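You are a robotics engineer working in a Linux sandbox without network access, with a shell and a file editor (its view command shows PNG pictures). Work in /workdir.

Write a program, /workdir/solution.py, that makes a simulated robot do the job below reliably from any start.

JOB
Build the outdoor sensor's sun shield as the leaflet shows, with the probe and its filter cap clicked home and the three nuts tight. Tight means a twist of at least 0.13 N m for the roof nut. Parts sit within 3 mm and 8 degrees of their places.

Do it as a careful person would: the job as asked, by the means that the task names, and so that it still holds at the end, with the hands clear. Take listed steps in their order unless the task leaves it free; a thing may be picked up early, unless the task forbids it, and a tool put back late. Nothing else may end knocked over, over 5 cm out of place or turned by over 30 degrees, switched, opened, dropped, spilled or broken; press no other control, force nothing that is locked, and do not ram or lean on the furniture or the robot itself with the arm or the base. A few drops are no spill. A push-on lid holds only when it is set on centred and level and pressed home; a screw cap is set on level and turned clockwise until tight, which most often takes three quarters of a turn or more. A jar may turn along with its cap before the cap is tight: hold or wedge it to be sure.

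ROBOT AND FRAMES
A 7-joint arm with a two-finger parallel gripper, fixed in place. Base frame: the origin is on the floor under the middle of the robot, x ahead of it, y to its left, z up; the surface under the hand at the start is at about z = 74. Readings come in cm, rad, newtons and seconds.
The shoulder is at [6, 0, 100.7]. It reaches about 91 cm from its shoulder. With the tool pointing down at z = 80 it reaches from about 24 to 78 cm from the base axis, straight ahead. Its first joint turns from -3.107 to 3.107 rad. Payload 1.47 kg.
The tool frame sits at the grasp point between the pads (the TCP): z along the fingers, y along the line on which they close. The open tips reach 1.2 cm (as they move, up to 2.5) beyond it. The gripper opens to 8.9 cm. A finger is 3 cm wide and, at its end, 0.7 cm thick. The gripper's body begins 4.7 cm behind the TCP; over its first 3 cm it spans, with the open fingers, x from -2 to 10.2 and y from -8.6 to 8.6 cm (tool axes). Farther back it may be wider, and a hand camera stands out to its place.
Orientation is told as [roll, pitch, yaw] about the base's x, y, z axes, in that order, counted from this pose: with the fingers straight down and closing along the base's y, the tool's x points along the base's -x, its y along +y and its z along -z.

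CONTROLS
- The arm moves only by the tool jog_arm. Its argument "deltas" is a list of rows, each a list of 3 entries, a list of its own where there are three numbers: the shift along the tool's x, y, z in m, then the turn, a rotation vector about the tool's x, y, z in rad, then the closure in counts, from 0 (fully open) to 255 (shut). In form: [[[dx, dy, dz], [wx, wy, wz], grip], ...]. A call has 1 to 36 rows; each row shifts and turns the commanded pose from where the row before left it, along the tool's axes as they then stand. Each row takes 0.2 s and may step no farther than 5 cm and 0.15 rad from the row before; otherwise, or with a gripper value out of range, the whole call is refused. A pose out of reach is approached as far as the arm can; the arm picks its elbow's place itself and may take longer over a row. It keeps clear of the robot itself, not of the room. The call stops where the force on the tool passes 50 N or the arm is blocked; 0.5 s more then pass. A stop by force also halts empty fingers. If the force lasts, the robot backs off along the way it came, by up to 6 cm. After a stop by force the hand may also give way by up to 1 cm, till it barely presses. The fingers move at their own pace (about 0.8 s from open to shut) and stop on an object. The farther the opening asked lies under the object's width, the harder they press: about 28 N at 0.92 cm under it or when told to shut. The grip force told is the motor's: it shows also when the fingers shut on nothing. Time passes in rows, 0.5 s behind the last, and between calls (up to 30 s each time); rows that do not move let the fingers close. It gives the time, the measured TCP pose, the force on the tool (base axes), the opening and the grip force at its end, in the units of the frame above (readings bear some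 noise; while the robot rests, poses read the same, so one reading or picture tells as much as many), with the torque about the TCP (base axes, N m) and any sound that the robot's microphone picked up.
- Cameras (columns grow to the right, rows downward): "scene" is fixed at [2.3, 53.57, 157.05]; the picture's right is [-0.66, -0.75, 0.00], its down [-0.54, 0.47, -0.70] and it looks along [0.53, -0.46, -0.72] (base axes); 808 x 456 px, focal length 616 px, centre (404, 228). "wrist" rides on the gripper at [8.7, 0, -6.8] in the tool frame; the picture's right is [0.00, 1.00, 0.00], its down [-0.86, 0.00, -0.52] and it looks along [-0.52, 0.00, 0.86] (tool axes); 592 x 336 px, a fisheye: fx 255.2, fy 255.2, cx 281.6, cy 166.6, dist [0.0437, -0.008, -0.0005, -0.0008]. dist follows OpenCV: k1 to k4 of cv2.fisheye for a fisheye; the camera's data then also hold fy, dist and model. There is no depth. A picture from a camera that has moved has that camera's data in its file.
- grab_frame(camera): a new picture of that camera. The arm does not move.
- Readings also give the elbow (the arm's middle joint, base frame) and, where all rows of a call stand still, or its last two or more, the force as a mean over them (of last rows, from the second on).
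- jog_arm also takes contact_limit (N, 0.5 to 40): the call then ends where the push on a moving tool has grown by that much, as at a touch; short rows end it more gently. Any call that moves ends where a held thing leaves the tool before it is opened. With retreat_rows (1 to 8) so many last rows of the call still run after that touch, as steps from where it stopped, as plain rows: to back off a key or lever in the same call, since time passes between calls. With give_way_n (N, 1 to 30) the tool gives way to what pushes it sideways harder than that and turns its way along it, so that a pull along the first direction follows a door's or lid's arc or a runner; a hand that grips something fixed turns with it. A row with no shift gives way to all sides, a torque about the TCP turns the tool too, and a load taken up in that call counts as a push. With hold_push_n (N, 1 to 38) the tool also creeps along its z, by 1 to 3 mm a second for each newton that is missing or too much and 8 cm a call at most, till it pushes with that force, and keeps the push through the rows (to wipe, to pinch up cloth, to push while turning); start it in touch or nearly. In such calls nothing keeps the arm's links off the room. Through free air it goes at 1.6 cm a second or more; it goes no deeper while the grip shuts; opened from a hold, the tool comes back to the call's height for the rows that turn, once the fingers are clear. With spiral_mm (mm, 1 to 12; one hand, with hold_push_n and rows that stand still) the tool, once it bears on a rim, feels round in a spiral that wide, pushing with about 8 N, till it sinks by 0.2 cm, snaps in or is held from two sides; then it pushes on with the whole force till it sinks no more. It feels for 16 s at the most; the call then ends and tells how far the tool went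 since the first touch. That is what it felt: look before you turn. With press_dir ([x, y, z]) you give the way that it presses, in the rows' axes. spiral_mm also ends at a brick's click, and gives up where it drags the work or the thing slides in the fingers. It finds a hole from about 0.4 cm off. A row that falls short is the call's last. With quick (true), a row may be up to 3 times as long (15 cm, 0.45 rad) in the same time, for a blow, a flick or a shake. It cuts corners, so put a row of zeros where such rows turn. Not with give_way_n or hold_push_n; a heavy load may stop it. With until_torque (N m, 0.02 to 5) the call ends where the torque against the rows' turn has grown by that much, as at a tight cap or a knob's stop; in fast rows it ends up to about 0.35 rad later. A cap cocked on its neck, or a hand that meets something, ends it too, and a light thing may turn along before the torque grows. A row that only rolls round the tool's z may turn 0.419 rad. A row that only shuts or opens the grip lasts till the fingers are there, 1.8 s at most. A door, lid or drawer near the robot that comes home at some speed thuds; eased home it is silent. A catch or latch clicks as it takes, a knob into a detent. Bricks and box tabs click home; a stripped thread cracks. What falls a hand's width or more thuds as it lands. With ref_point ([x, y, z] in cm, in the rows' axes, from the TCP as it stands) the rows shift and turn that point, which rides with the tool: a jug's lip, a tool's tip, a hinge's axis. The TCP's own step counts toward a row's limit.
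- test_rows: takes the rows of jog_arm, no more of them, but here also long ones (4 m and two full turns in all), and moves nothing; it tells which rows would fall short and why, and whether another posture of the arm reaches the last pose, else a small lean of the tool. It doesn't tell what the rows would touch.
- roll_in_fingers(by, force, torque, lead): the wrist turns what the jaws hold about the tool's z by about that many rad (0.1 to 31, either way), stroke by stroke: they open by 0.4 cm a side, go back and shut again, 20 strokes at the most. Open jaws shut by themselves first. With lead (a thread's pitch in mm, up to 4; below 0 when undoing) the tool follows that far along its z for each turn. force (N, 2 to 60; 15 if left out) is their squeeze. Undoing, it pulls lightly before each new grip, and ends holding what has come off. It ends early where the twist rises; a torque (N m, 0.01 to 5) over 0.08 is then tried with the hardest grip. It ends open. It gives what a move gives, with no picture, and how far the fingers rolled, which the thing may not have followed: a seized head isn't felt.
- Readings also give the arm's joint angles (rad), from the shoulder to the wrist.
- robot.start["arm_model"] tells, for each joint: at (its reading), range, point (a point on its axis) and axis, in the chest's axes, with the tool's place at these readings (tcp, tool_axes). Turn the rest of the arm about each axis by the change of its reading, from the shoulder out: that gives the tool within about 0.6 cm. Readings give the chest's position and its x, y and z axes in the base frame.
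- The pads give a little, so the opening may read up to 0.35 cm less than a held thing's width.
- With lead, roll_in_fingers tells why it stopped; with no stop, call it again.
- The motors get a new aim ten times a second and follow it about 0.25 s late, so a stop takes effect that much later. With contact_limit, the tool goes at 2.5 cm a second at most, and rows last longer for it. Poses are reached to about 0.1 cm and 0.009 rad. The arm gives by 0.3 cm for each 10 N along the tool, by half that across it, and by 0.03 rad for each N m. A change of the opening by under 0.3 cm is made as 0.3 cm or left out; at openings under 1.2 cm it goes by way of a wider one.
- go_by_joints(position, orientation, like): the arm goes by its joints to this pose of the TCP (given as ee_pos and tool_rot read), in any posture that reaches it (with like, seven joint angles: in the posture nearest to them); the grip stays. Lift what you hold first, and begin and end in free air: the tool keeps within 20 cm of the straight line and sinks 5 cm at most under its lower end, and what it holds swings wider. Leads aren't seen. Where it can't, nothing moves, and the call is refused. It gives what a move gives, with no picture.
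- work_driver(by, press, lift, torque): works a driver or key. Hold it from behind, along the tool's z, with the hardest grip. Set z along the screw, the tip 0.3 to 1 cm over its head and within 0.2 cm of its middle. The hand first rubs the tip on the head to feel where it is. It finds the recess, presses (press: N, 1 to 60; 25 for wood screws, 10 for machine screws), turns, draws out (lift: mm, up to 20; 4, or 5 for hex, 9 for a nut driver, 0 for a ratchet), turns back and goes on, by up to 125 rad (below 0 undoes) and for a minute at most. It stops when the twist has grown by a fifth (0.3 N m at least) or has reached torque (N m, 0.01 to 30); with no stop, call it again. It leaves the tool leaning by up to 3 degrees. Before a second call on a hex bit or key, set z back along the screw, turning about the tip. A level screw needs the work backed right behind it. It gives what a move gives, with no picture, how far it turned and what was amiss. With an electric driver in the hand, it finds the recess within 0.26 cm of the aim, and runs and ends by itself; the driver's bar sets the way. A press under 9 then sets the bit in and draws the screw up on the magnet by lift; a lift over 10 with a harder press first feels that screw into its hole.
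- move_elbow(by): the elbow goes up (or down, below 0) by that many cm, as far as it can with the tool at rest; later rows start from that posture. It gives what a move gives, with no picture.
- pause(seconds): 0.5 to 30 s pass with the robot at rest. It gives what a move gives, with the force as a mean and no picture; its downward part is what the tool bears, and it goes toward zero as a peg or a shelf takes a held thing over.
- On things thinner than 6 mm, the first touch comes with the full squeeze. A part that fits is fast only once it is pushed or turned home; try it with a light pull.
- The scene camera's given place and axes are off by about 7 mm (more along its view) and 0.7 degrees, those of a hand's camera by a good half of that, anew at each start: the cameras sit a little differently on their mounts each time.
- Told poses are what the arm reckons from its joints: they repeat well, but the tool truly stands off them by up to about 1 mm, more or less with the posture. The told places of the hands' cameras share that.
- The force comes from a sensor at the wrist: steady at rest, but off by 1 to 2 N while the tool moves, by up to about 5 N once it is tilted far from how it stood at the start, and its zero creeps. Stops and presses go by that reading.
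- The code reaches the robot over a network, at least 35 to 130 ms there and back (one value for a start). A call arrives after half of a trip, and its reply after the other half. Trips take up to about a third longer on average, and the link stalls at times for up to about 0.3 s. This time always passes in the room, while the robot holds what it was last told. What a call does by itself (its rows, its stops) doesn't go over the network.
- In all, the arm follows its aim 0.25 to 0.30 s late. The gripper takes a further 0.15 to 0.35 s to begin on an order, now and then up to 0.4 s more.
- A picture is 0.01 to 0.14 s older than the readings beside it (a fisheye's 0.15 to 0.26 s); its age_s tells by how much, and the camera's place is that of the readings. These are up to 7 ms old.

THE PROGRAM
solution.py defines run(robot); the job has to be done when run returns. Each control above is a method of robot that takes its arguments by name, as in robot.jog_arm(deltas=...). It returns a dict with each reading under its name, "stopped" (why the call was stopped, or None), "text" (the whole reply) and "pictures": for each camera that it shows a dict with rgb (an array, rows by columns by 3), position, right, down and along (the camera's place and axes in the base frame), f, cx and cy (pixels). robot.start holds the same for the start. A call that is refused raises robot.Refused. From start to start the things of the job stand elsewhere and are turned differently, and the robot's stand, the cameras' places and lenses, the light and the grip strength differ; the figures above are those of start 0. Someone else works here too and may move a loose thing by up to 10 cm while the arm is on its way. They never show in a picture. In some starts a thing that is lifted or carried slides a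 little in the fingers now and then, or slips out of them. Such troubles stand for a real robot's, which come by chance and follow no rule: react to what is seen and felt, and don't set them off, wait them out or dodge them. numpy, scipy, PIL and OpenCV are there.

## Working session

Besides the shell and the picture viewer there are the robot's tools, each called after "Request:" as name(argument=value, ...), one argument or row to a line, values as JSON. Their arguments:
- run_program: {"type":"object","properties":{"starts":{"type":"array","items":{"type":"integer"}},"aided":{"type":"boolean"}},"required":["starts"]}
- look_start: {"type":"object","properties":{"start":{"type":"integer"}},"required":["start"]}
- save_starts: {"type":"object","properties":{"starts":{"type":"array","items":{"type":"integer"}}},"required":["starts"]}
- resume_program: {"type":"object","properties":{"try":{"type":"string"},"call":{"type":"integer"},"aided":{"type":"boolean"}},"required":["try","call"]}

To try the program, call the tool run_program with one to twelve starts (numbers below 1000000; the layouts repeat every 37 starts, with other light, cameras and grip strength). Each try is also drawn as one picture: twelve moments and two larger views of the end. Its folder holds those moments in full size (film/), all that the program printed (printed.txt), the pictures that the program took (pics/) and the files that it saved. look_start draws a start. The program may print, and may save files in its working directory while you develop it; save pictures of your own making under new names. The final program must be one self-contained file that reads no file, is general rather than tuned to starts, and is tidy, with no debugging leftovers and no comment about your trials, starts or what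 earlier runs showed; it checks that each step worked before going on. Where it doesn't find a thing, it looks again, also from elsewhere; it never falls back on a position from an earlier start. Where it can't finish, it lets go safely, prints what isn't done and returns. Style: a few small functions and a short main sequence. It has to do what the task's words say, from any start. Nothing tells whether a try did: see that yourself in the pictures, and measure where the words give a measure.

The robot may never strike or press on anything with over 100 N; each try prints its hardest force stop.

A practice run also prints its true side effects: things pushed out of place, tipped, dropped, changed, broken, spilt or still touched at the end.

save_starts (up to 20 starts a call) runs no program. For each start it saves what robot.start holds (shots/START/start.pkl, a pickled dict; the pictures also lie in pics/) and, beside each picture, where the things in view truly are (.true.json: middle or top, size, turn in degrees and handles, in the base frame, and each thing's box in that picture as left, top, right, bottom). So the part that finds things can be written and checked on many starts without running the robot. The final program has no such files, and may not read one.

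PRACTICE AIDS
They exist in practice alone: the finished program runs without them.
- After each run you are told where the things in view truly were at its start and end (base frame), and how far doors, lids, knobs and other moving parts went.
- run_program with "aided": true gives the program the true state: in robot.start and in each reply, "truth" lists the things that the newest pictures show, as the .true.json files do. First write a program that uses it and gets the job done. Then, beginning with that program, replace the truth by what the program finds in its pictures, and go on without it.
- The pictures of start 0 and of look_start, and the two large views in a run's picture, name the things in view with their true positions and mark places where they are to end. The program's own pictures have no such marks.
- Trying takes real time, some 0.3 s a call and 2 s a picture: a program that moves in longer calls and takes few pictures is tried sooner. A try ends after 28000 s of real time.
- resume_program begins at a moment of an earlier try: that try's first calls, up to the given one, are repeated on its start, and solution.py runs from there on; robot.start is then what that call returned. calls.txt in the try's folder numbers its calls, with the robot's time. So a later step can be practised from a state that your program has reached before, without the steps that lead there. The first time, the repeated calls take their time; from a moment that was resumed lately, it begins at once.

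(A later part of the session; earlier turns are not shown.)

View /workdir/runs/031_start1018/film.png

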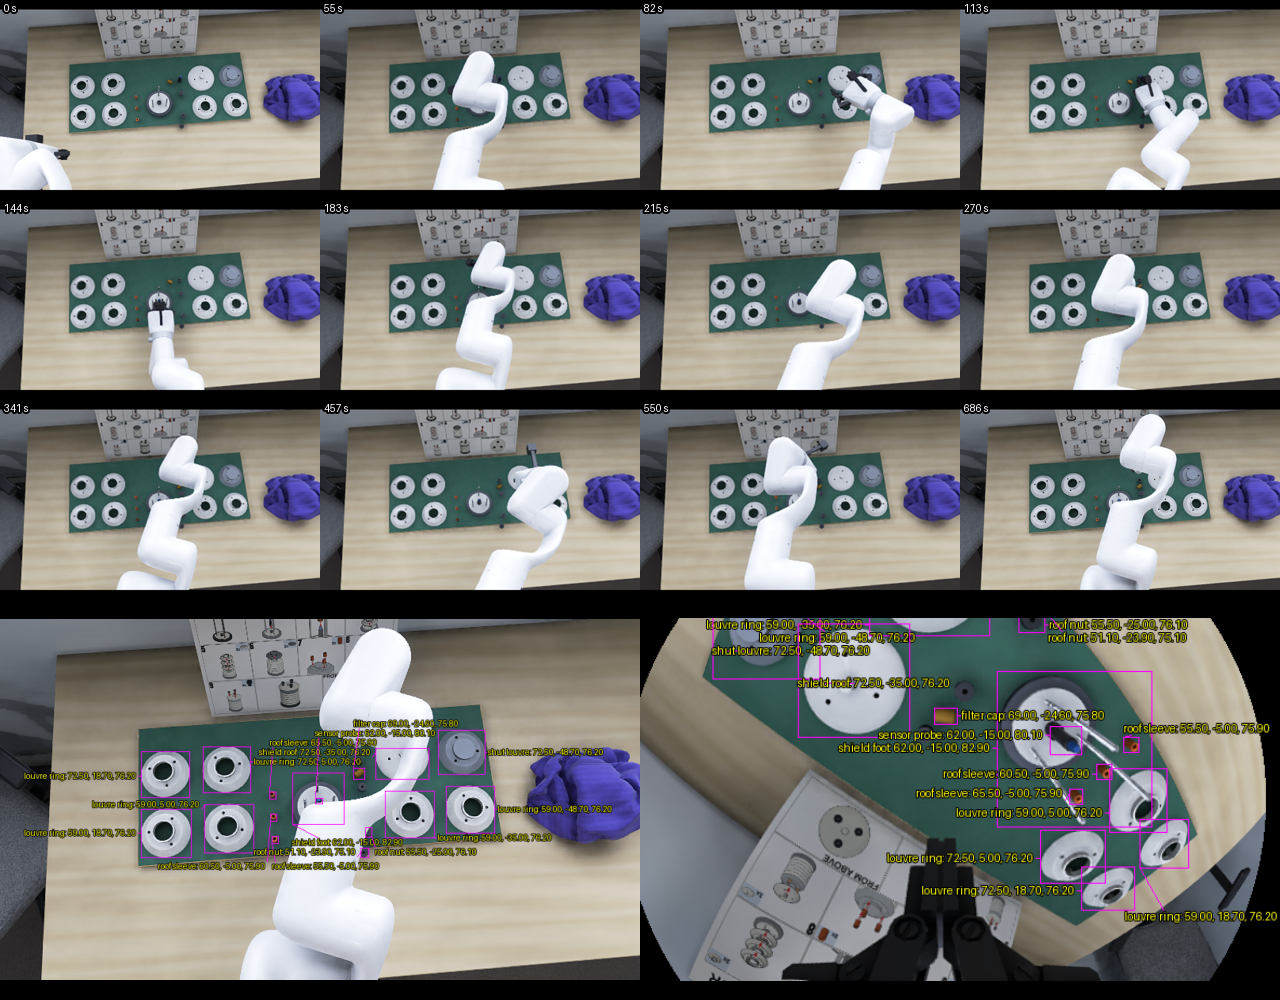

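View /workdir/runs/031_start1033/film.png

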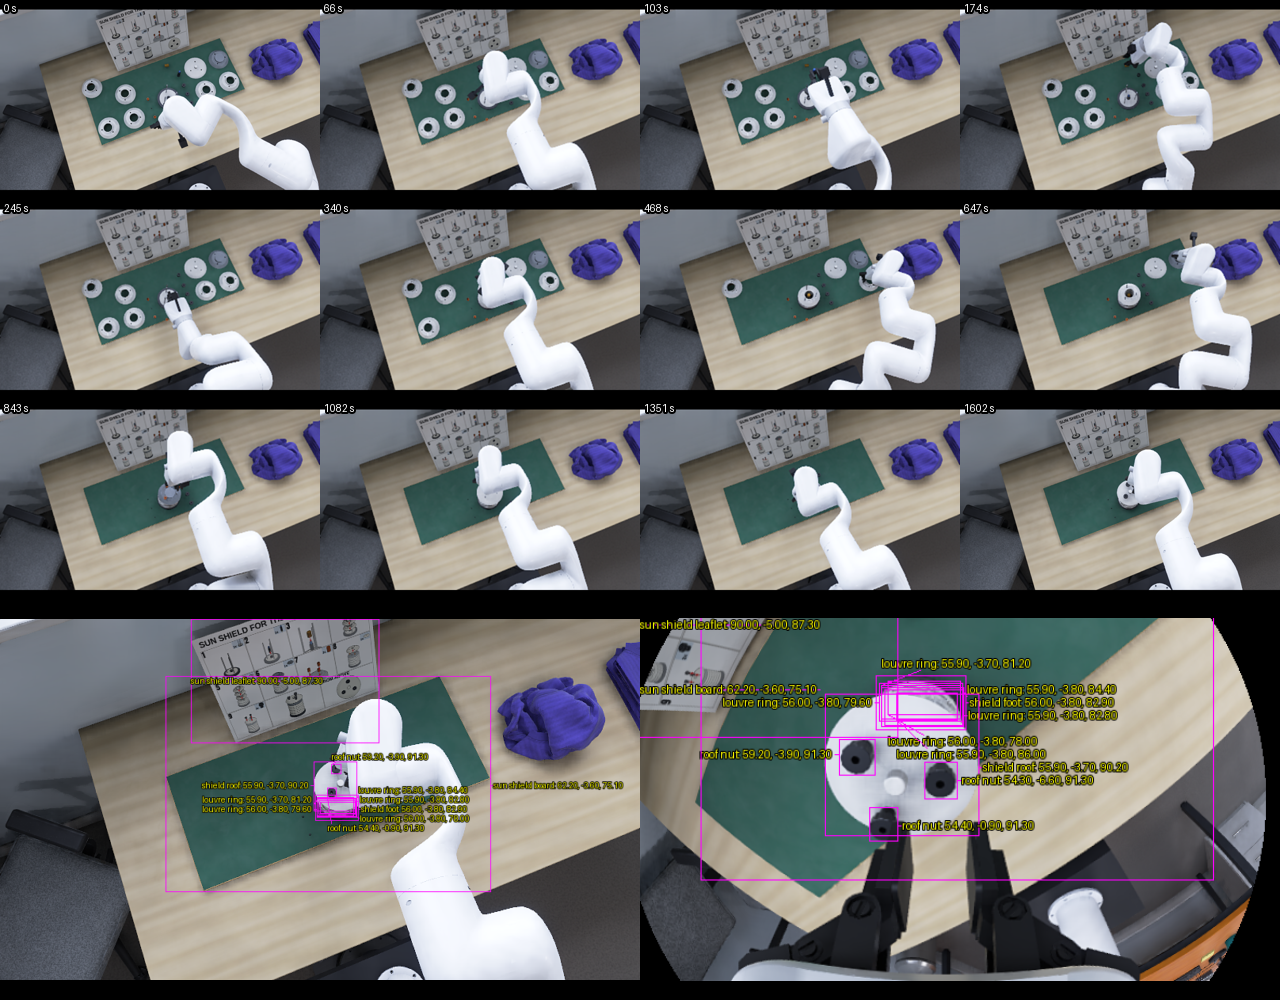

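```bash
cd /workdir && sed -n 1,400p src/g_job.py
```

```text
# ---------------------------------------------------------------- the job

SURVEY = ((0, 40, 0), (16, 38, 0), (8, 32, 110), (-8, 32, -110), (-16, 38, 0))
MOUNT_PLAY = np.array([0.4, 0.4, 0.6, 0.008, 0.008, 0.008])
RELEASE, TIGHT, TORQUE = 0.55, 0.13, 0.17
SEARCHES = ((0.14, 0), (0.24, 45), (0.33, 0))
ENTERED = {'probe': 0.27, 'cap': 0.55}


class Job:
    def __init__(self, robot):
        self.arm, pictures = Arm(robot), robot.start['pictures']
        views = [View(pictures['scene']), View(pictures['wrist'], self.arm.mount, self.arm.pose, self.arm.opening)]
        board = find_board(views, self.arm.pose[:3, 3])
        if board is None:
            board = find_board([View(robot.grab_frame(camera='scene')['pictures']['scene'])], self.arm.pose[:3, 3])
        if board is None:
            raise GiveUp('the board is not to be seen')
        self.bench = Bench(*board)
        self.pilot, self.origin, self.rounds = Pilot(self.arm, self.bench), None, 0

    @property
    def foot(self):
        return self.bench.built[0]

    def survey(self):
        """Pictures of the whole board, each time from other places."""
        frame, shift = self.bench.frame, (0, -8, 5)[self.rounds % 3]
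        self.rounds += 1
        return [self.pilot.view_of(carry(frame, (shift, y, 0)), far, bearing(frame[:3, 0]) + (turn + 4 * shift) * DEG)
                for y, far, turn in SURVEY]

    def look_at_foot(self, unlike=None):
        point = carry(self.foot.pose, (0, 0, 10))
        return self.pilot.view_of(point, 20, bearing(point), unlike)

    def take_stock(self):
        """Looks over the whole board again, and at the foot from near by."""
        bench, close = self.bench, None
        for _ in range(3):
            views = self.survey()
            find_foot(views, bench.built, 14)
            close = self.look_at_foot(close)
            if find_foot([close], bench.built, 3):
                note('stock', self.foot.middle, bearing(self.foot.pose[:3, 0]) / DEG)
                return bench.take_stock(views, bench.frame[:3, 3], 55)
        raise GiveUp('the foot is not to be seen')

    def get_to_know(self):
        """Finds the foot and the parts, and corrects the camera's mount on them: first on the discs' rims alone."""
        arm, bench, built = self.arm, self.bench, [Thing('foot', self.bench.frame.copy())]
        for _ in range(3):
            views = self.survey()
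            bench.see_board(views)
            rims = [rim_of(disc) for disc in find_discs(views, bench.frame[:3, 3], 50, bench)]
            fit(views, [([rim], play(1, 0, 0, 0)) for rim in rims], (), (12, 10, 8, 6, 4, 3), MOUNT_PLAY * 1.5)
            if find_foot(views, built, 30):
                break
        else:
            raise GiveUp('the foot is not to be seen')
        bench.built = built
        level = [disc for disc in find_discs(views, bench.frame[:3, 3], 50, bench) + built if disc.axis[2] > 0.995]
        fit(views, [([disc], play(0.5, 0, 0, 3)) for disc in level], built, (4, 3, 2, 1.5, 1.5), MOUNT_PLAY)
        note('mount', arm.mount * [1, 1, 1, 100, 100, 100])
        above = pose((*self.foot.middle[:2], BOARD + ROD_TOP + 4.5))
        around = [arm.look() for turn in (-110, 0, 110)
                  if self.pilot.travel(above @ hand(bearing(self.foot.middle) + turn * DEG))]
        if len(around) > 1 and self.see_foot(around[1]):
            fit(around, [([self.foot], play(0.3, 0.02, 0.1, 2))], (), (3, 2, 1.5, 1.5), MOUNT_PLAY / 4)
        bench.see_board(views)
        bench.take_stock(views, bench.frame[:3, 3], 55)
        bench.fixed = find_pegs(views, bench)

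    def next_of(self, kind, near, handicap=0):
        """The nearest loose part of this kind; lying, lying low and each failed grasp count as so much farther."""
        def distance(thing):
            failures = sum(apart(failed[:3, 3], thing.middle) < 3.5 for failed in self.bench.failed)
            return apart(thing.middle, near) + handicap * (thing.lying + failures - thing.middle[2] / 3)

        return min((thing for thing in self.bench.loose if thing.kind == kind), key=distance, default=None)

    def find(self, kind):
        """A loose part of this kind, as close pictures show it."""
        bench, pilot = self.bench, self.pilot
        for turn in (0, 1, -1, 2, -2):
            part = self.next_of(kind, self.arm.pose[:3, 3], 100)
            if part:
                views = [pilot.view_of(part.middle, 22 if kind in DISCS else 19, bearing(part.middle) + turn)]
                if kind not in DISCS:
                    views.append(pilot.view_of(part.middle, 19, heading_of(self.arm.pose), views[0]))
                bench.take_stock(views, part.middle, 11)
                seen = self.next_of(kind, part.middle)
                if seen and apart(seen.middle, part.middle) < 3:
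                    self.refit(views, seen)
                    if kind == 'cap' and not part.either_way and abs(seen.axis @ part.axis) > 0.7:
                        seen.point_along(part.axis)
                    return seen, views
                if seen and apart(seen.middle, part.middle) < 11:
                    continue
            self.take_stock()
        raise GiveUp(f'no {kind} is to be seen')

    def refit(self, views, part):
        """Fits a loose part to the pictures and tells whether the last of them shows it there."""
        propped = part.pose[2, 3] > self.bench.surface(part.middle) + 0.15
        spread = play(0.3, 0.05 + 0.25 * propped, 2, 5) if part.kind in DISCS else play(0.2, 0.02, 0.1, 5 * part.lying)
        others = [thing for thing in self.bench.things if apart(thing.middle, part.middle) < 14]
        fit(views, [([part], spread)], others, (4, 3, 2, 1.5))
        note('refit', part.kind, part.middle, agreement(views[-1:], part, others), filling(views[-1], part))
        return agreement(views[-1:], part, others) > 0.3 or part.kind not in DISCS and filling(views[-1], part) > 0.25

    def hover(self, kind):
        """Brings the open fingers over a part of this kind; gives the part and the way to take it."""
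        arm, (part, views) = self.arm, self.find(kind)
        for _ in range(7):
            if kind == 'cap':
                find_mouth(views[-1], part)
            options = [way._replace(cost=way.cost - 0.5 * arm.is_over(way.tool)) for way in grasps(self.bench, part)]
            grasp = next(self.pilot.reachable(options), None)
            if grasp is None:
                self.bench.failed += [part.pose] * 2
                raise Retry('the fingers cannot get at it')
            note('grasp', grasp.cost, grasp.detours, part.either_way, heading_of(grasp.tool) / DEG)
            if abs(arm.opening - grasp.opening) > 0.3:
                arm.grip(grasp.opening)
            if arm.is_over(grasp.tool):
                return part, grasp
            if not self.pilot.travel(grasp.tool, 3.5):
                self.bench.failed.append(grasp.tool)
                continue
            views = [arm.look()]
            if not self.refit(views, part):
                raise Retry('it is not where it was')
        raise Retry('the hand does not get over it')

    def close_on(self, part, grasp):
        """Takes hold of the part and lifts it a little; gives what went wrong, if anything."""
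        arm = self.arm
        if not (arm.slide(raised(grasp.tool, 0.9), 0.5, contact_limit=5) and arm.creep(grasp.tool)):
            return 'the fingers met something'
        arm.grip(0)
        if arm.opening < 0.6 or abs(arm.opening - grasp.width) > (0.5 if part.kind in DISCS else 1.0):
            return 'the fingers did not close on it'
        held = as_gripped(part, arm.pose)
        if not arm.rise(1.5, 0.5, contact_limit=8) and arm.opening > 0.6:
            arm.slide(grasp.tool, 0.3, contact_limit=8)
            return 'it does not come up'
        arm.held = held

    def pick(self, kind):
        """Takes a part of this kind; tells whether it is held in the way in which it can be fitted."""
        arm, bench, (part, grasp) = self.arm, self.bench, self.hover(kind)
        trouble = self.close_on(part, grasp)
        if trouble:
            bench.failed.append(grasp.tool)
            arm.grip(grasp.opening)
            arm.rise(4)
            raise Retry(trouble)
        bench.loose.remove(part)
        if kind in ('probe', 'sleeve') and not part.lying and part.pose[2, 3] < BOARD + 0.5:
            bench.fixed.append(Thing('holder' if kind == 'probe' else 'peg', part.pose))
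        self.origin = part.middle
        arm.rise(2.5)
        self.see_held(arm.look())
        return not grasp.detours and abs(arm.opening - grasp.width) < 0.3 and arm.held.axis[2] < 0

    def see_held(self, view):
        """Measures how the part sits in the fingers, and gives it as it now is in the base frame."""
        arm, kind = self.arm, self.arm.held.kind
        steady, slid = (Thing(kind, arm.pose @ arm.held.pose) for _ in range(2))
        if kind in DISCS:
            snug, loose = play(0.2, 0.1, 1, 3), play(0.3, 0.4, 5, 5)
        else:
            from_above = unit(view.eye - slid.middle)[2] > 0.9
            snug, loose = play(0.1, 0.02, 0.1, 0), play(0.4, 0.02, 0.1, 0) if from_above else play(0.04, 0.4, 0.1, 0)
        axes = np.kron(np.eye(2), steady.pose[:3, :3]) * snug
        fit([view], [([steady], axes @ axes.T)], (), (4, 3, 2, 1.5, 1.5))
        fit([view], [([slid], loose)], (), (12, 9, 6, 4, 2, 1.5, 1.5))
        part = slid if agreement([view], slid, []) > agreement([view], steady, []) + 0.15 else steady
        note('held', part is slid, *[w for p in (steady, slid) for w in (agreement([view], p, []), (inv(arm.pose @ arm.held.pose) @ p.pose)[:3, 3], np.arccos(min(1, p.axis @ (arm.pose @ arm.held.pose)[:3, 2])) / DEG)])
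        if kind == 'cap':
            find_mouth(view, part)
        arm.held.pose = inv(arm.pose) @ part.pose
        return part

    def places_for(self, held, opening):
        """(tool pose, the part at rest) for the best few ways to put the held part down and take it again."""
        bench, reachable = self.bench, self.pilot.reachable
        spots = itertools.islice(bench.free_spots(self.origin, held.radius), 6)
        options = [(cost + rank / 8 + bench.crowding(tool, opening), tool, part)
                   for rank, spot in enumerate(spots) for cost, tool, part in settings(held, spot)]
        for direct, count in ((True, 4), (False, 14)):
            ways = ((cost + then.cost, tool, part) for cost, tool, part in reachable(options, 6)
                    for then in itertools.islice(reachable(grasps(bench, part, direct)), 1))
            for _, tool, part in sorted(itertools.islice(ways, count), key=lambda way: way[0])[:3]:
                yield tool, part

    def put_down(self):
        """Sets the held part on a free spot, so that it is easier to take next."""
        arm, opening = self.arm, self.arm.opening + 1.2
        for tool, part in self.places_for(arm.held, opening):
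            if self.pilot.travel(tool, 2):
                note('put', part.middle, part.axis, heading_of(tool) / DEG, np.arcsin(tool[2, 0]) / DEG)
                if arm.slide(raised(tool, 0.4), 0.5, contact_limit=4):
                    arm.rise(-0.45, 0.12, contact_limit=3)
                arm.grip(opening)
                arm.rise(3)
                return self.bench.loose.append(part)
        raise GiveUp(f'there is no place to put the {arm.held.kind} down')

    def see_foot(self, view, blockers=()):
        """Measures where the foot stands, and tells whether the picture shows it there."""
        built, before = self.bench.built, self.foot.pose
        level = pose((*before[:2, 3], BOARD), (0, 0, bearing(before[:3, 0]))) @ inv(before)
        share, motion = fit_stack([view], built, level, blockers)
        note('foot', share, (motion @ before)[:3, 3], (motion @ before - before)[:3, 3], turn_of(motion) / DEG)
        if share > 0.33:
            move(built, motion)
        return share > 0.33

    def over(self, seat, height):
        """The tool pose at which the held part is this high over its seat."""
        return raised(self.foot.pose @ seat, height) @ inv(self.arm.held.pose)

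    def sight(self):
        """Measures the held part and the foot in one picture."""
        view = self.arm.look()
        if not self.see_foot(view, [self.see_held(view)]):
            raise Retry('the foot is not where it was')

    def approach(self, seat, entry):
        """Brings the held part over its seat, from the best side; gives the seat turned to suit."""
        arm, bench, kind = self.arm, self.bench, self.arm.held.kind
        lowest, clear, options = 0 if kind in ENTERED else entry - 0.8, ROD_TOP + 1.2 - seat[2, 3], []
        probe = bench.built[-1] if kind == 'cap' else None
        for turn in HEADINGS if kind in ('sleeve', 'nut') else THIRDS:
            tool = self.over(seat @ spin(turn), lowest)
            hidden = bench.hides(carry(tool, arm.held.middle), carry(tool, (8.7, 0, -6.8)))
            awkward = abs(wrap(heading_of(tool) - bearing(self.foot.middle))) / 5
            options.append((bench.crowding(tool, arm.opening, probe) + awkward + hidden, tool, seat @ spin(turn)))
        for cost, tool, seat in itertools.islice(self.pilot.reachable(options, clear - lowest + 5), 3):
            if kind in DISCS:
                tool = min((tool @ pose((-3, side, 0)) for side in (-9, 9)), key=lambda aside: apart(aside[:3, 3], 0))
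            if self.pilot.travel(tool, clear - lowest):
                break
        else:
            raise Retry('it cannot be brought to its place')
        note('place', cost, heading_of(arm.pose) / DEG)
        self.sight()
        arm.slide(self.over(seat, clear - 0.2), 1.5)
        if kind in ENTERED:
            if min(bench.gaps(self.over(seat, 0), arm.opening, skip=probe)) < 0.05 or arm.held.axis[2] > 0:
                raise Retry('it sits askew in the fingers')
            if not arm.slide(self.over(seat, entry + 1.2), contact_limit=5):
                raise Retry('the fingers met the rods')
            self.sight()
        return seat

    def thread_on(self, seat, entry):
        """Brings the held part to its seat and into it, trying ever wider around where it bears on a rim."""
        arm = self.arm
        for spread, turn in SEARCHES:
            seat = self.approach(seat, entry)
            around = spread * toward(heading_of(arm.pose) + (turn + np.array([0, 180, 90, 270])) * DEG)
            for spot in (np.zeros(3), *around):
                arm.creep(pose(spot) @ self.over(seat, entry + 0.3))
                entered = self.enters(seat, entry)
                note('feel', entered, (arm.pose - self.over(seat, entry))[:3, 3])
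                if entered:
                    return
                arm.rise(self.over(seat, entry + 0.8)[2, 3] - arm.pose[2, 3], 0.3, contact_limit=6)
        raise Retry('it does not go on')

    def enters(self, seat, entry):
        """Lowers the held part into its seat, or along the rods as far as the hand has room; tells whether it went."""
        arm, kind, rim = self.arm, self.arm.held.kind, self.over(seat, entry)[2, 3]
        if kind == 'nut':
            arm.rise(-1.0, 0.12, contact_limit=3)
            return self.has_caught()
        if kind in ENTERED:
            if not arm.rise(-1.0, 0.12, contact_limit=7):
                arm.press(10, 0.5)
            return rim - arm.pose[2, 3] > ENTERED[kind]
        tools = (self.over(seat, height) for height in np.arange(0.1, entry - 0.8, 0.1))
        floor = next((tool[2, 3] for tool in tools
                      if min(self.bench.gaps(raised(tool, -0.25), arm.opening + RELEASE)) > 0.02), rim - 0.8)
        if arm.let_down(rim - 0.7, 0.12):
            arm.let_down(floor, 0.4)
        return rim - arm.pose[2, 3] > min(2.0, rim - floor - 0.3)

    def has_caught(self):
        """Gives the nut the start of a turn and pulls lightly, twice; tells whether the thread holds it."""
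        arm = self.arm
        axis = pose((arm.pose @ arm.held.pose)[:3, 3])
        arm.slide(axis @ spin(-0.5) @ inv(axis) @ arm.aim)
        return not any(arm.rise(0.6, 0.06, contact_limit=3) for _ in range(2))

    def push_in(self, seat, entry, force):
        """Pushes the held probe or cap into its seat and tells whether it clicked."""
        arm, clicks = self.arm, self.arm.clicks
        self.thread_on(seat, entry)
        if arm.clicks == clicks:
            arm.press(force, max(arm.pose[2, 3] - self.over(seat, -0.25)[2, 3], 0.3))
        note('pressed', arm.clicks - clicks, (arm.pose - self.over(seat, 0))[:3, 3])
        return arm.clicks > clicks

    def plug_in(self, seat, entry):
        """Clicks the probe home. As it cannot stand by itself, it is held until it clicks or withstands a pull."""
        arm = self.arm
        for _ in range(3):
            clicked = self.push_in(seat, entry, 34)
            if clicked or not arm.rise(1.5, 0.2, contact_limit=6):
                arm.grip(arm.opening + RELEASE)
                return clicked
        raise Retry('it does not click home')

    def cap_on(self, seat, entry):
        """Clicks the cap home: in the fingers or, if that is not enough, with the shut fingers on its top."""
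        arm, clicks, opening = self.arm, self.arm.clicks, self.arm.opening + RELEASE
        self.push_in(seat, entry, 20)
        top = carry(self.foot.pose @ seat, (0, 0, arm.held.height))
        arm.grip(opening)
        for _ in range(2):
            if arm.clicks == clicks:
                tool = pinch(top, heading_of(arm.pose), 60, -0.25, -0.9, 0)
                arm.rise(tool[2, 3] + 0.7 - arm.pose[2, 3], 0.5)
                arm.creep(tool)
                arm.grip(0)
                arm.press(45, 1.3)
                note('ledge', arm.clicks - clicks, (arm.pose - tool)[:3, 3], arm.opening)
                arm.grip(opening)
        return arm.clicks > clicks

    def set_on(self, seat, entry):
        """Lets a part go on the rods, where it only rests; it may also have slipped down on them by itself."""
        arm = self.arm
        try:
            self.thread_on(seat, entry)
        except Retry:
            if arm.held or apart(arm.pose[:3, 3], self.foot.middle) > 6:
                raise
        arm.grip(arm.opening + RELEASE)
        return False

    def screw_on(self, seat, entry):
        """Starts the nut on its rod, runs it down and tells whether it is tight."""
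        arm = self.arm
        self.thread_on(seat, entry)
        top = carry(arm.pose @ arm.held.pose, (0, 0, arm.held.height))
        arm.grip(arm.opening + RELEASE)
        arm.slide(pinch(top, heading_of(arm.pose), 0, 0, 0.75, 2.0), 0.1)
        for _ in range(6):
            arm.read(arm.robot.roll_in_fingers(by=14, force=15, torque=TORQUE, lead=0.8))
            if 'torque asked for' in str(arm.reply['stopped']) and self.is_tight(top):
                return True
        return False

    def is_tight(self, axis):
        """Takes the nut again and turns it on in small steps; tells whether, at rest, it holds the twist asked for."""
        arm = self.arm
        arm.slide(pose((*axis[:2], arm.pose[2, 3])) @ hand(heading_of(arm.pose)), 0.1)
        rest, opening = arm.load[5], arm.opening
        arm.grip(0)
        for _ in range(20):
            if arm.load[5] - rest > TORQUE - 0.005 or not arm.slide(about(arm.aim[:3, 3], (0, 0, -0.012)) @ arm.aim):
                break
        twist = arm.load[5] - rest; note('twist', twist, _)
        arm.grip(opening)
        return twist > TIGHT + 0.015

    def is_seated(self):
        """Backs off and tells whether a picture, if need be a second one, shows the last part in its place."""
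        *below, part = built = self.bench.built
        self.arm.rise(6, 1.0, contact_limit=8)
        view = None
        for _ in range(2):
            view = self.look_at_foot(view) if view else self.arm.look()
            if self.see_foot(view) or find_foot([view], built, 3):
                seen = Thing(part.kind, part.pose)
                fit([view], [([seen], play(0.03, 0.5, 1, 1))], below)
                note('placed', seen.kind, agreement([view], seen, below), (inv(part.pose) @ seen.pose)[:3, 3])
                if agreement([view], seen, below) > 0.3 and norm(seen.middle - part.middle) < 0.4:
                    return True
        return False

    def fit_part(self, kind, seat, entry):
        """Fits the held part. It counts as fitted if it was felt to go home or is seen in its place."""
        way = {'probe': self.plug_in, 'cap': self.cap_on, 'nut': self.screw_on}.get(kind, self.set_on)
        home = way(seat, entry)
        self.bench.built.append(Thing(kind, self.foot.pose @ seat))
        if not self.is_seated() and not home:
            self.bench.built.pop()
            raise Retry('it is not in its place')
        if kind in ('cap', 'nut') and not home:
            raise GiveUp(f'the {kind} does not go home')

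    def build(self, kind, seat, entry):
        unsure = False
```

```bash
cd /workdir && ls runs/031_start1000/pics | head -20; ls runs/031_start1000/pics | tail -12; cat runs/031_start1000/pics/$(ls runs/031_start1000/pics | tail -2 | head -1); for s in runs/031_start*; do echo $s $(grep -c roll_in $s/calls.txt); done
```

```text
000_scene.json
000_scene.png
000_wrist.json
000_wrist.png
003_wrist.json
003_wrist.png
005_wrist.json
005_wrist.png
008_wrist.json
008_wrist.png
010_wrist.json
010_wrist.png
013_wrist.json
013_wrist.png
016_wrist.json
016_wrist.png
018_wrist.json
018_wrist.png
021_wrist.json
021_wrist.png
650_wrist.json
650_wrist.png
655_wrist.json
655_wrist.png
661_wrist.json
661_wrist.png
671_wrist.json
671_wrist.png
676_wrist.json
676_wrist.png
699_wrist.json
699_wrist.png
{"position": [60.54, -12.77, 106.97], "right": [-0.6564, -0.7544, -0.004], "down": [-0.6477, 0.5609, 0.5157], "along": [-0.3867, 0.341, -0.8568], "f": 255.2, "cx": 281.6, "cy": 166.6, "fy": 255.2, "dist": [0.0437, -0.008, -0.0005, -0.0008], "model": "fisheye", "age_s": 0.217}runs/031_start1000 9
runs/031_start1003 10
runs/031_start1006 9
runs/031_start1009 9
runs/031_start1012 9
runs/031_start1015 9
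runs/031_start1018 0
runs/031_start1021 9
runs/031_start1024 9
runs/031_start1027 9
runs/031_start1030 9
runs/031_start1033 9
```

```bash
cd /workdir && sed -n 400,470p src/g_job.py; cat src/f_*.py
```

```text
        unsure = False
        for _ in range(12):
            try:
                if self.arm.held:
                    self.put_down()
                if unsure:
                    self.take_stock()
                unsure = False
                if self.pick(kind):
                    return self.fit_part(kind, seat, entry)
            except Retry as trouble:
                print(f'{kind}: {trouble}; looking again')
                unsure = True
        raise GiveUp(f'the {kind} could not be fitted')

    def withdraw(self):
        """Puts down what is still in the fingers and takes the hand clear of everything."""
        with contextlib.suppress(Retry, GiveUp, self.arm.robot.Refused):
            if self.arm.held:
                self.put_down()
            self.arm.rise(max(BOARD + ROD_TOP + 10 - self.arm.pose[2, 3], 0), contact_limit=8)


def leaflet():
    """The leaflet's steps: each part, its seat on the foot, and how far over the seat it starts to enter."""
    def on_rods(kind, height):
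        return [(kind, pose((x, y, height)), ROD_TOP - height) for x, y, _ in ROD_CIRCLE * toward(THIRDS)]

    steps = [('probe', pose((0, 0, 2.0)), 1.0), ('cap', pose((0, 0, 7.0)), 1.2)]
    for kind, height in zip(['ring'] * 6 + ['shut louvre'], 1.8 + 1.6 * np.arange(7)):
        steps.append((kind, pose((0, 0, height)), ROD_TOP - height))
    return steps + on_rods('sleeve', 13.0) + [('roof', pose((0, 0, 14.0)), 1.0)] + on_rods('nut', 15.2)


def run(robot):
    steps, job = leaflet(), None
    try:
        job = Job(robot)
        job.get_to_know()
        while steps:
            job.build(*steps[0])
            steps.pop(0)
        print('The sun shield is built.')
    except (GiveUp, robot.Refused) as trouble:
        print(f'Stopped, as {trouble}. Not fitted:', ', '.join(kind for kind, _, _ in steps))
    if job:
        job.withdraw()


def note(*words):
    pass


# ---------------------------------------------------------------- ways to hold a part

Grasp = collections.namedtuple('Grasp', 'cost tool opening width detours')
HEADINGS = np.arange(0, 360, 15) * DEG
LAYING = ((0, 0), (0, 1.1), (0, -1.1), (15, -0.6), (22, -0.45), (30, -0.3), (45, 0), (58, 0.2))


def pinch(point, heading, lean, along, down, width):
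    """The tool pose whose lowest pad corner lies along toward the heading and down below the point."""
    corner = np.array([-1.5 * np.sign(lean), 0, tip_reach(width)])
    return pose(point + along * toward(heading) - (0, 0, down)) @ hand(heading, lean * DEG) @ pose(-corner)


def disc_holds(disc):
    """Louvres by the collar, with the fingers clear of the holes, and the roof by its knob."""
    piece = disc.pieces[0]
    point, width = np.array([0, 0, piece.heights[-2] + 0.13]), 2 * piece.radii[-1]
    for heading in THIRDS + 60 * DEG:
        yield disc.pose @ pinch(point, heading, 0, 0 if disc.kind == 'roof' else -0.8, 0, width), width, 0
    outward = bearing(disc.middle) - bearing(disc.pose[:3, 0])
    for turn, lean in itertools.product((0, -20, 20, -45, 45), (15, 25, 35, 45, 55)):
        along = np.tan(lean * DEG) * 0.3 - 0.3 / np.tan(lean * DEG)
        tool = pinch(point, outward + turn * DEG, lean, max(along, -0.6), 0, width)
        yield disc.pose @ tool, width, 1 + lean / 100 + abs(turn) / 300


def lying_holds(part):
    """Leaning toward the part's top, so that a quarter turn sets it upright; else from above, to lay it anew."""
    width, down, top = 2 * part.radius, part.radius - 0.15, bearing(part.axis)
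    point = carry(part.pose, (0, 0, {'nut': 1.65, 'probe': 3.9}.get(part.kind, part.height / 2)))
    for heading in (top, top + np.pi)[:1 + part.either_way]:
        if part.kind == 'nut':
            yield pinch(point, heading, -30, 1.12, down, width), width, 1
        else:
            yield pinch(point, heading, -30, 0.58 * down, down, width), width, int(abs(part.axis[2]) > 0.03)
    for heading, (lean, along) in itertools.product((top, top + np.pi), LAYING):
        detours = 2 + lean / 200 + abs(along) / 20
        yield pinch(point, heading, lean, along, down, width), width, detours
        yield pinch(part.middle, heading + np.pi / 2, lean, along, down, part.height), part.height, detours + 0.2


def standing_holds(part):
    """From above, except what goes between the rods or has to be turned over: that from the side."""
    width, top, upright = 2 * part.radius, part.middle + (0, 0, part.height / 2), part.axis[2] > 0
    for heading in HEADINGS:
        if part.kind == 'probe':
            yield pinch(top, heading, 62, -0.55, 4.1, width), width, 0
            continue
        if part.kind == 'sleeve' or part.kind == 'nut' and upright:
            depths = (1.1, 0.6) if part.kind == 'sleeve' else (0.75,)
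            for lean, aside, down in itertools.product((0, -12, -24), (0, 0.8, -0.8), depths):
                tool = pose(top - (0, 0, down)) @ hand(heading, lean * DEG) @ pose((aside, 0, -tip_reach(width)))
                yield tool, width, abs(lean) / 200 + abs(aside) / 15 + 0.2 * (depths[0] - down)
            continue
        yield pinch(top, heading, 0, 0, 0.75, width), width, 3
        if not upright:
            yield pinch(top, heading, 65, -0.1, part.height - 0.15, width), width, 2
        elif part.kind == 'cap':
            yield pinch(top, heading, 62, -0.55, part.height - 0.15, width), width, 0


def corner_holds(part, foot):
    """By the pads' corners, with the hand leaning away from the foot, to bring out a part that is close to it."""
    rims = np.vstack(list(slices(part)))
    steep = itertools.product(range(-45, 46, 15), (-9, -14, -19, -24, -30), (1.5, 1.9, 2.2, 2.5, 2.8))
    flat = itertools.product(range(110, 251, 10), (45, 60), (-0.6, -0.3, 0.1))
    for turn, lean, along in (*steep, *flat):
        heading = bearing(part.middle - foot.middle) + turn * DEG
        width = np.ptp(rims @ toward(heading + np.pi / 2))
        tool = pinch(part.middle, heading, lean, along, part.middle[2] - rims[:, 2].min() - 0.12, width)
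        x, y, z = carry(inv(tool), rims).T
        depths = np.minimum(x + 1.5, tip_reach(width) - z)
        bite = min(depths[side * y > np.max(side * y) - 0.04].max() for side in (-1, 1))
        if bite > -0.15:
            yield tool, width, 4 + 0.5 * np.exp(-bite / 0.25)


def grasps(bench, part, direct=False):
    """The ways to take the part. detours counts how often it has to be put down before it can be fitted."""
    holds = (disc_holds if part.kind in DISCS else lying_holds if part.lying else standing_holds)(part)
    if part.kind not in DISCS and apart(part.middle, bench.built[0].middle) < 10:
        holds = [*holds, *corner_holds(part, bench.built[0])]
    holds = [hold for hold in holds if not direct or hold[2] < 1]
    for (tool, width, detours), spare in itertools.product(holds, (1.6, 0.7)):
        awkward = abs(wrap(heading_of(tool) - bearing(part.middle))) / 10 + 0.3 / spare
        failures = sum(np.exp(-norm((tool - failed)[:3] * (3, 3, 3, 1)) / 1.5) for failed in bench.failed)
        cost = 3 * detours + 6 * failures + awkward + bench.crowding(tool, width + spare, part)
        yield Grasp(cost, tool, width + spare, width, int(detours))


def upright_lean(held):
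    """The lean of the hand at which the held part stands upright."""
    return np.arctan2(held.axis[0], -held.axis[2])


def as_gripped(part, tool):
    """The part in the tool frame, once the pads have centred and squared it."""
    held = Thing(part.kind, inv(tool) @ part.pose)
    if part.either_way:
        held.point_along((0, 0, -1))
    if part.kind not in DISCS and abs(held.axis[1]) < 0.7:
        held.pose = pose(held.middle) @ inv(hand(0, upright_lean(held))) @ pose(-held.pieces[0].middle)
    held.pose[1, 3] -= held.middle[1]
    return held


def settings(held, spot):
    """(cost, tool pose, the part at rest) for the ways to put the held part down on the spot."""
    across, upright = abs(held.axis[1]) > 0.7, upright_lean(held)
    turns = (0,) if held.kind in DISCS else (90, -90) if held.kind == 'probe' else (0, 90, -90)
    for heading, lean in itertools.product(HEADINGS[::2], [0] if across else wrap(upright + np.array(turns) * DEG)):
        if -37 * DEG < lean < 67 * DEG:
            tool = hand(heading, lean)
            part = Thing(held.kind, tool @ held.pose)
            tool = pose(spot - (*part.middle[:2], part.skin()[:, 2].min() if part.lying else part.pose[2, 3])) @ tool
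            pads = carry(tool, [(side, 0, tip_reach(2 * held.radius)) for side in (-1.5, 1.5)])
            fall = max(spot[2] + 0.1 - pads[:, 2].min(), 0)
            if fall < (1.3 if part.lying else 0.15):
                yield fall + abs(lean) / 10, raised(tool, fall), Thing(held.kind, tool @ held.pose)
```

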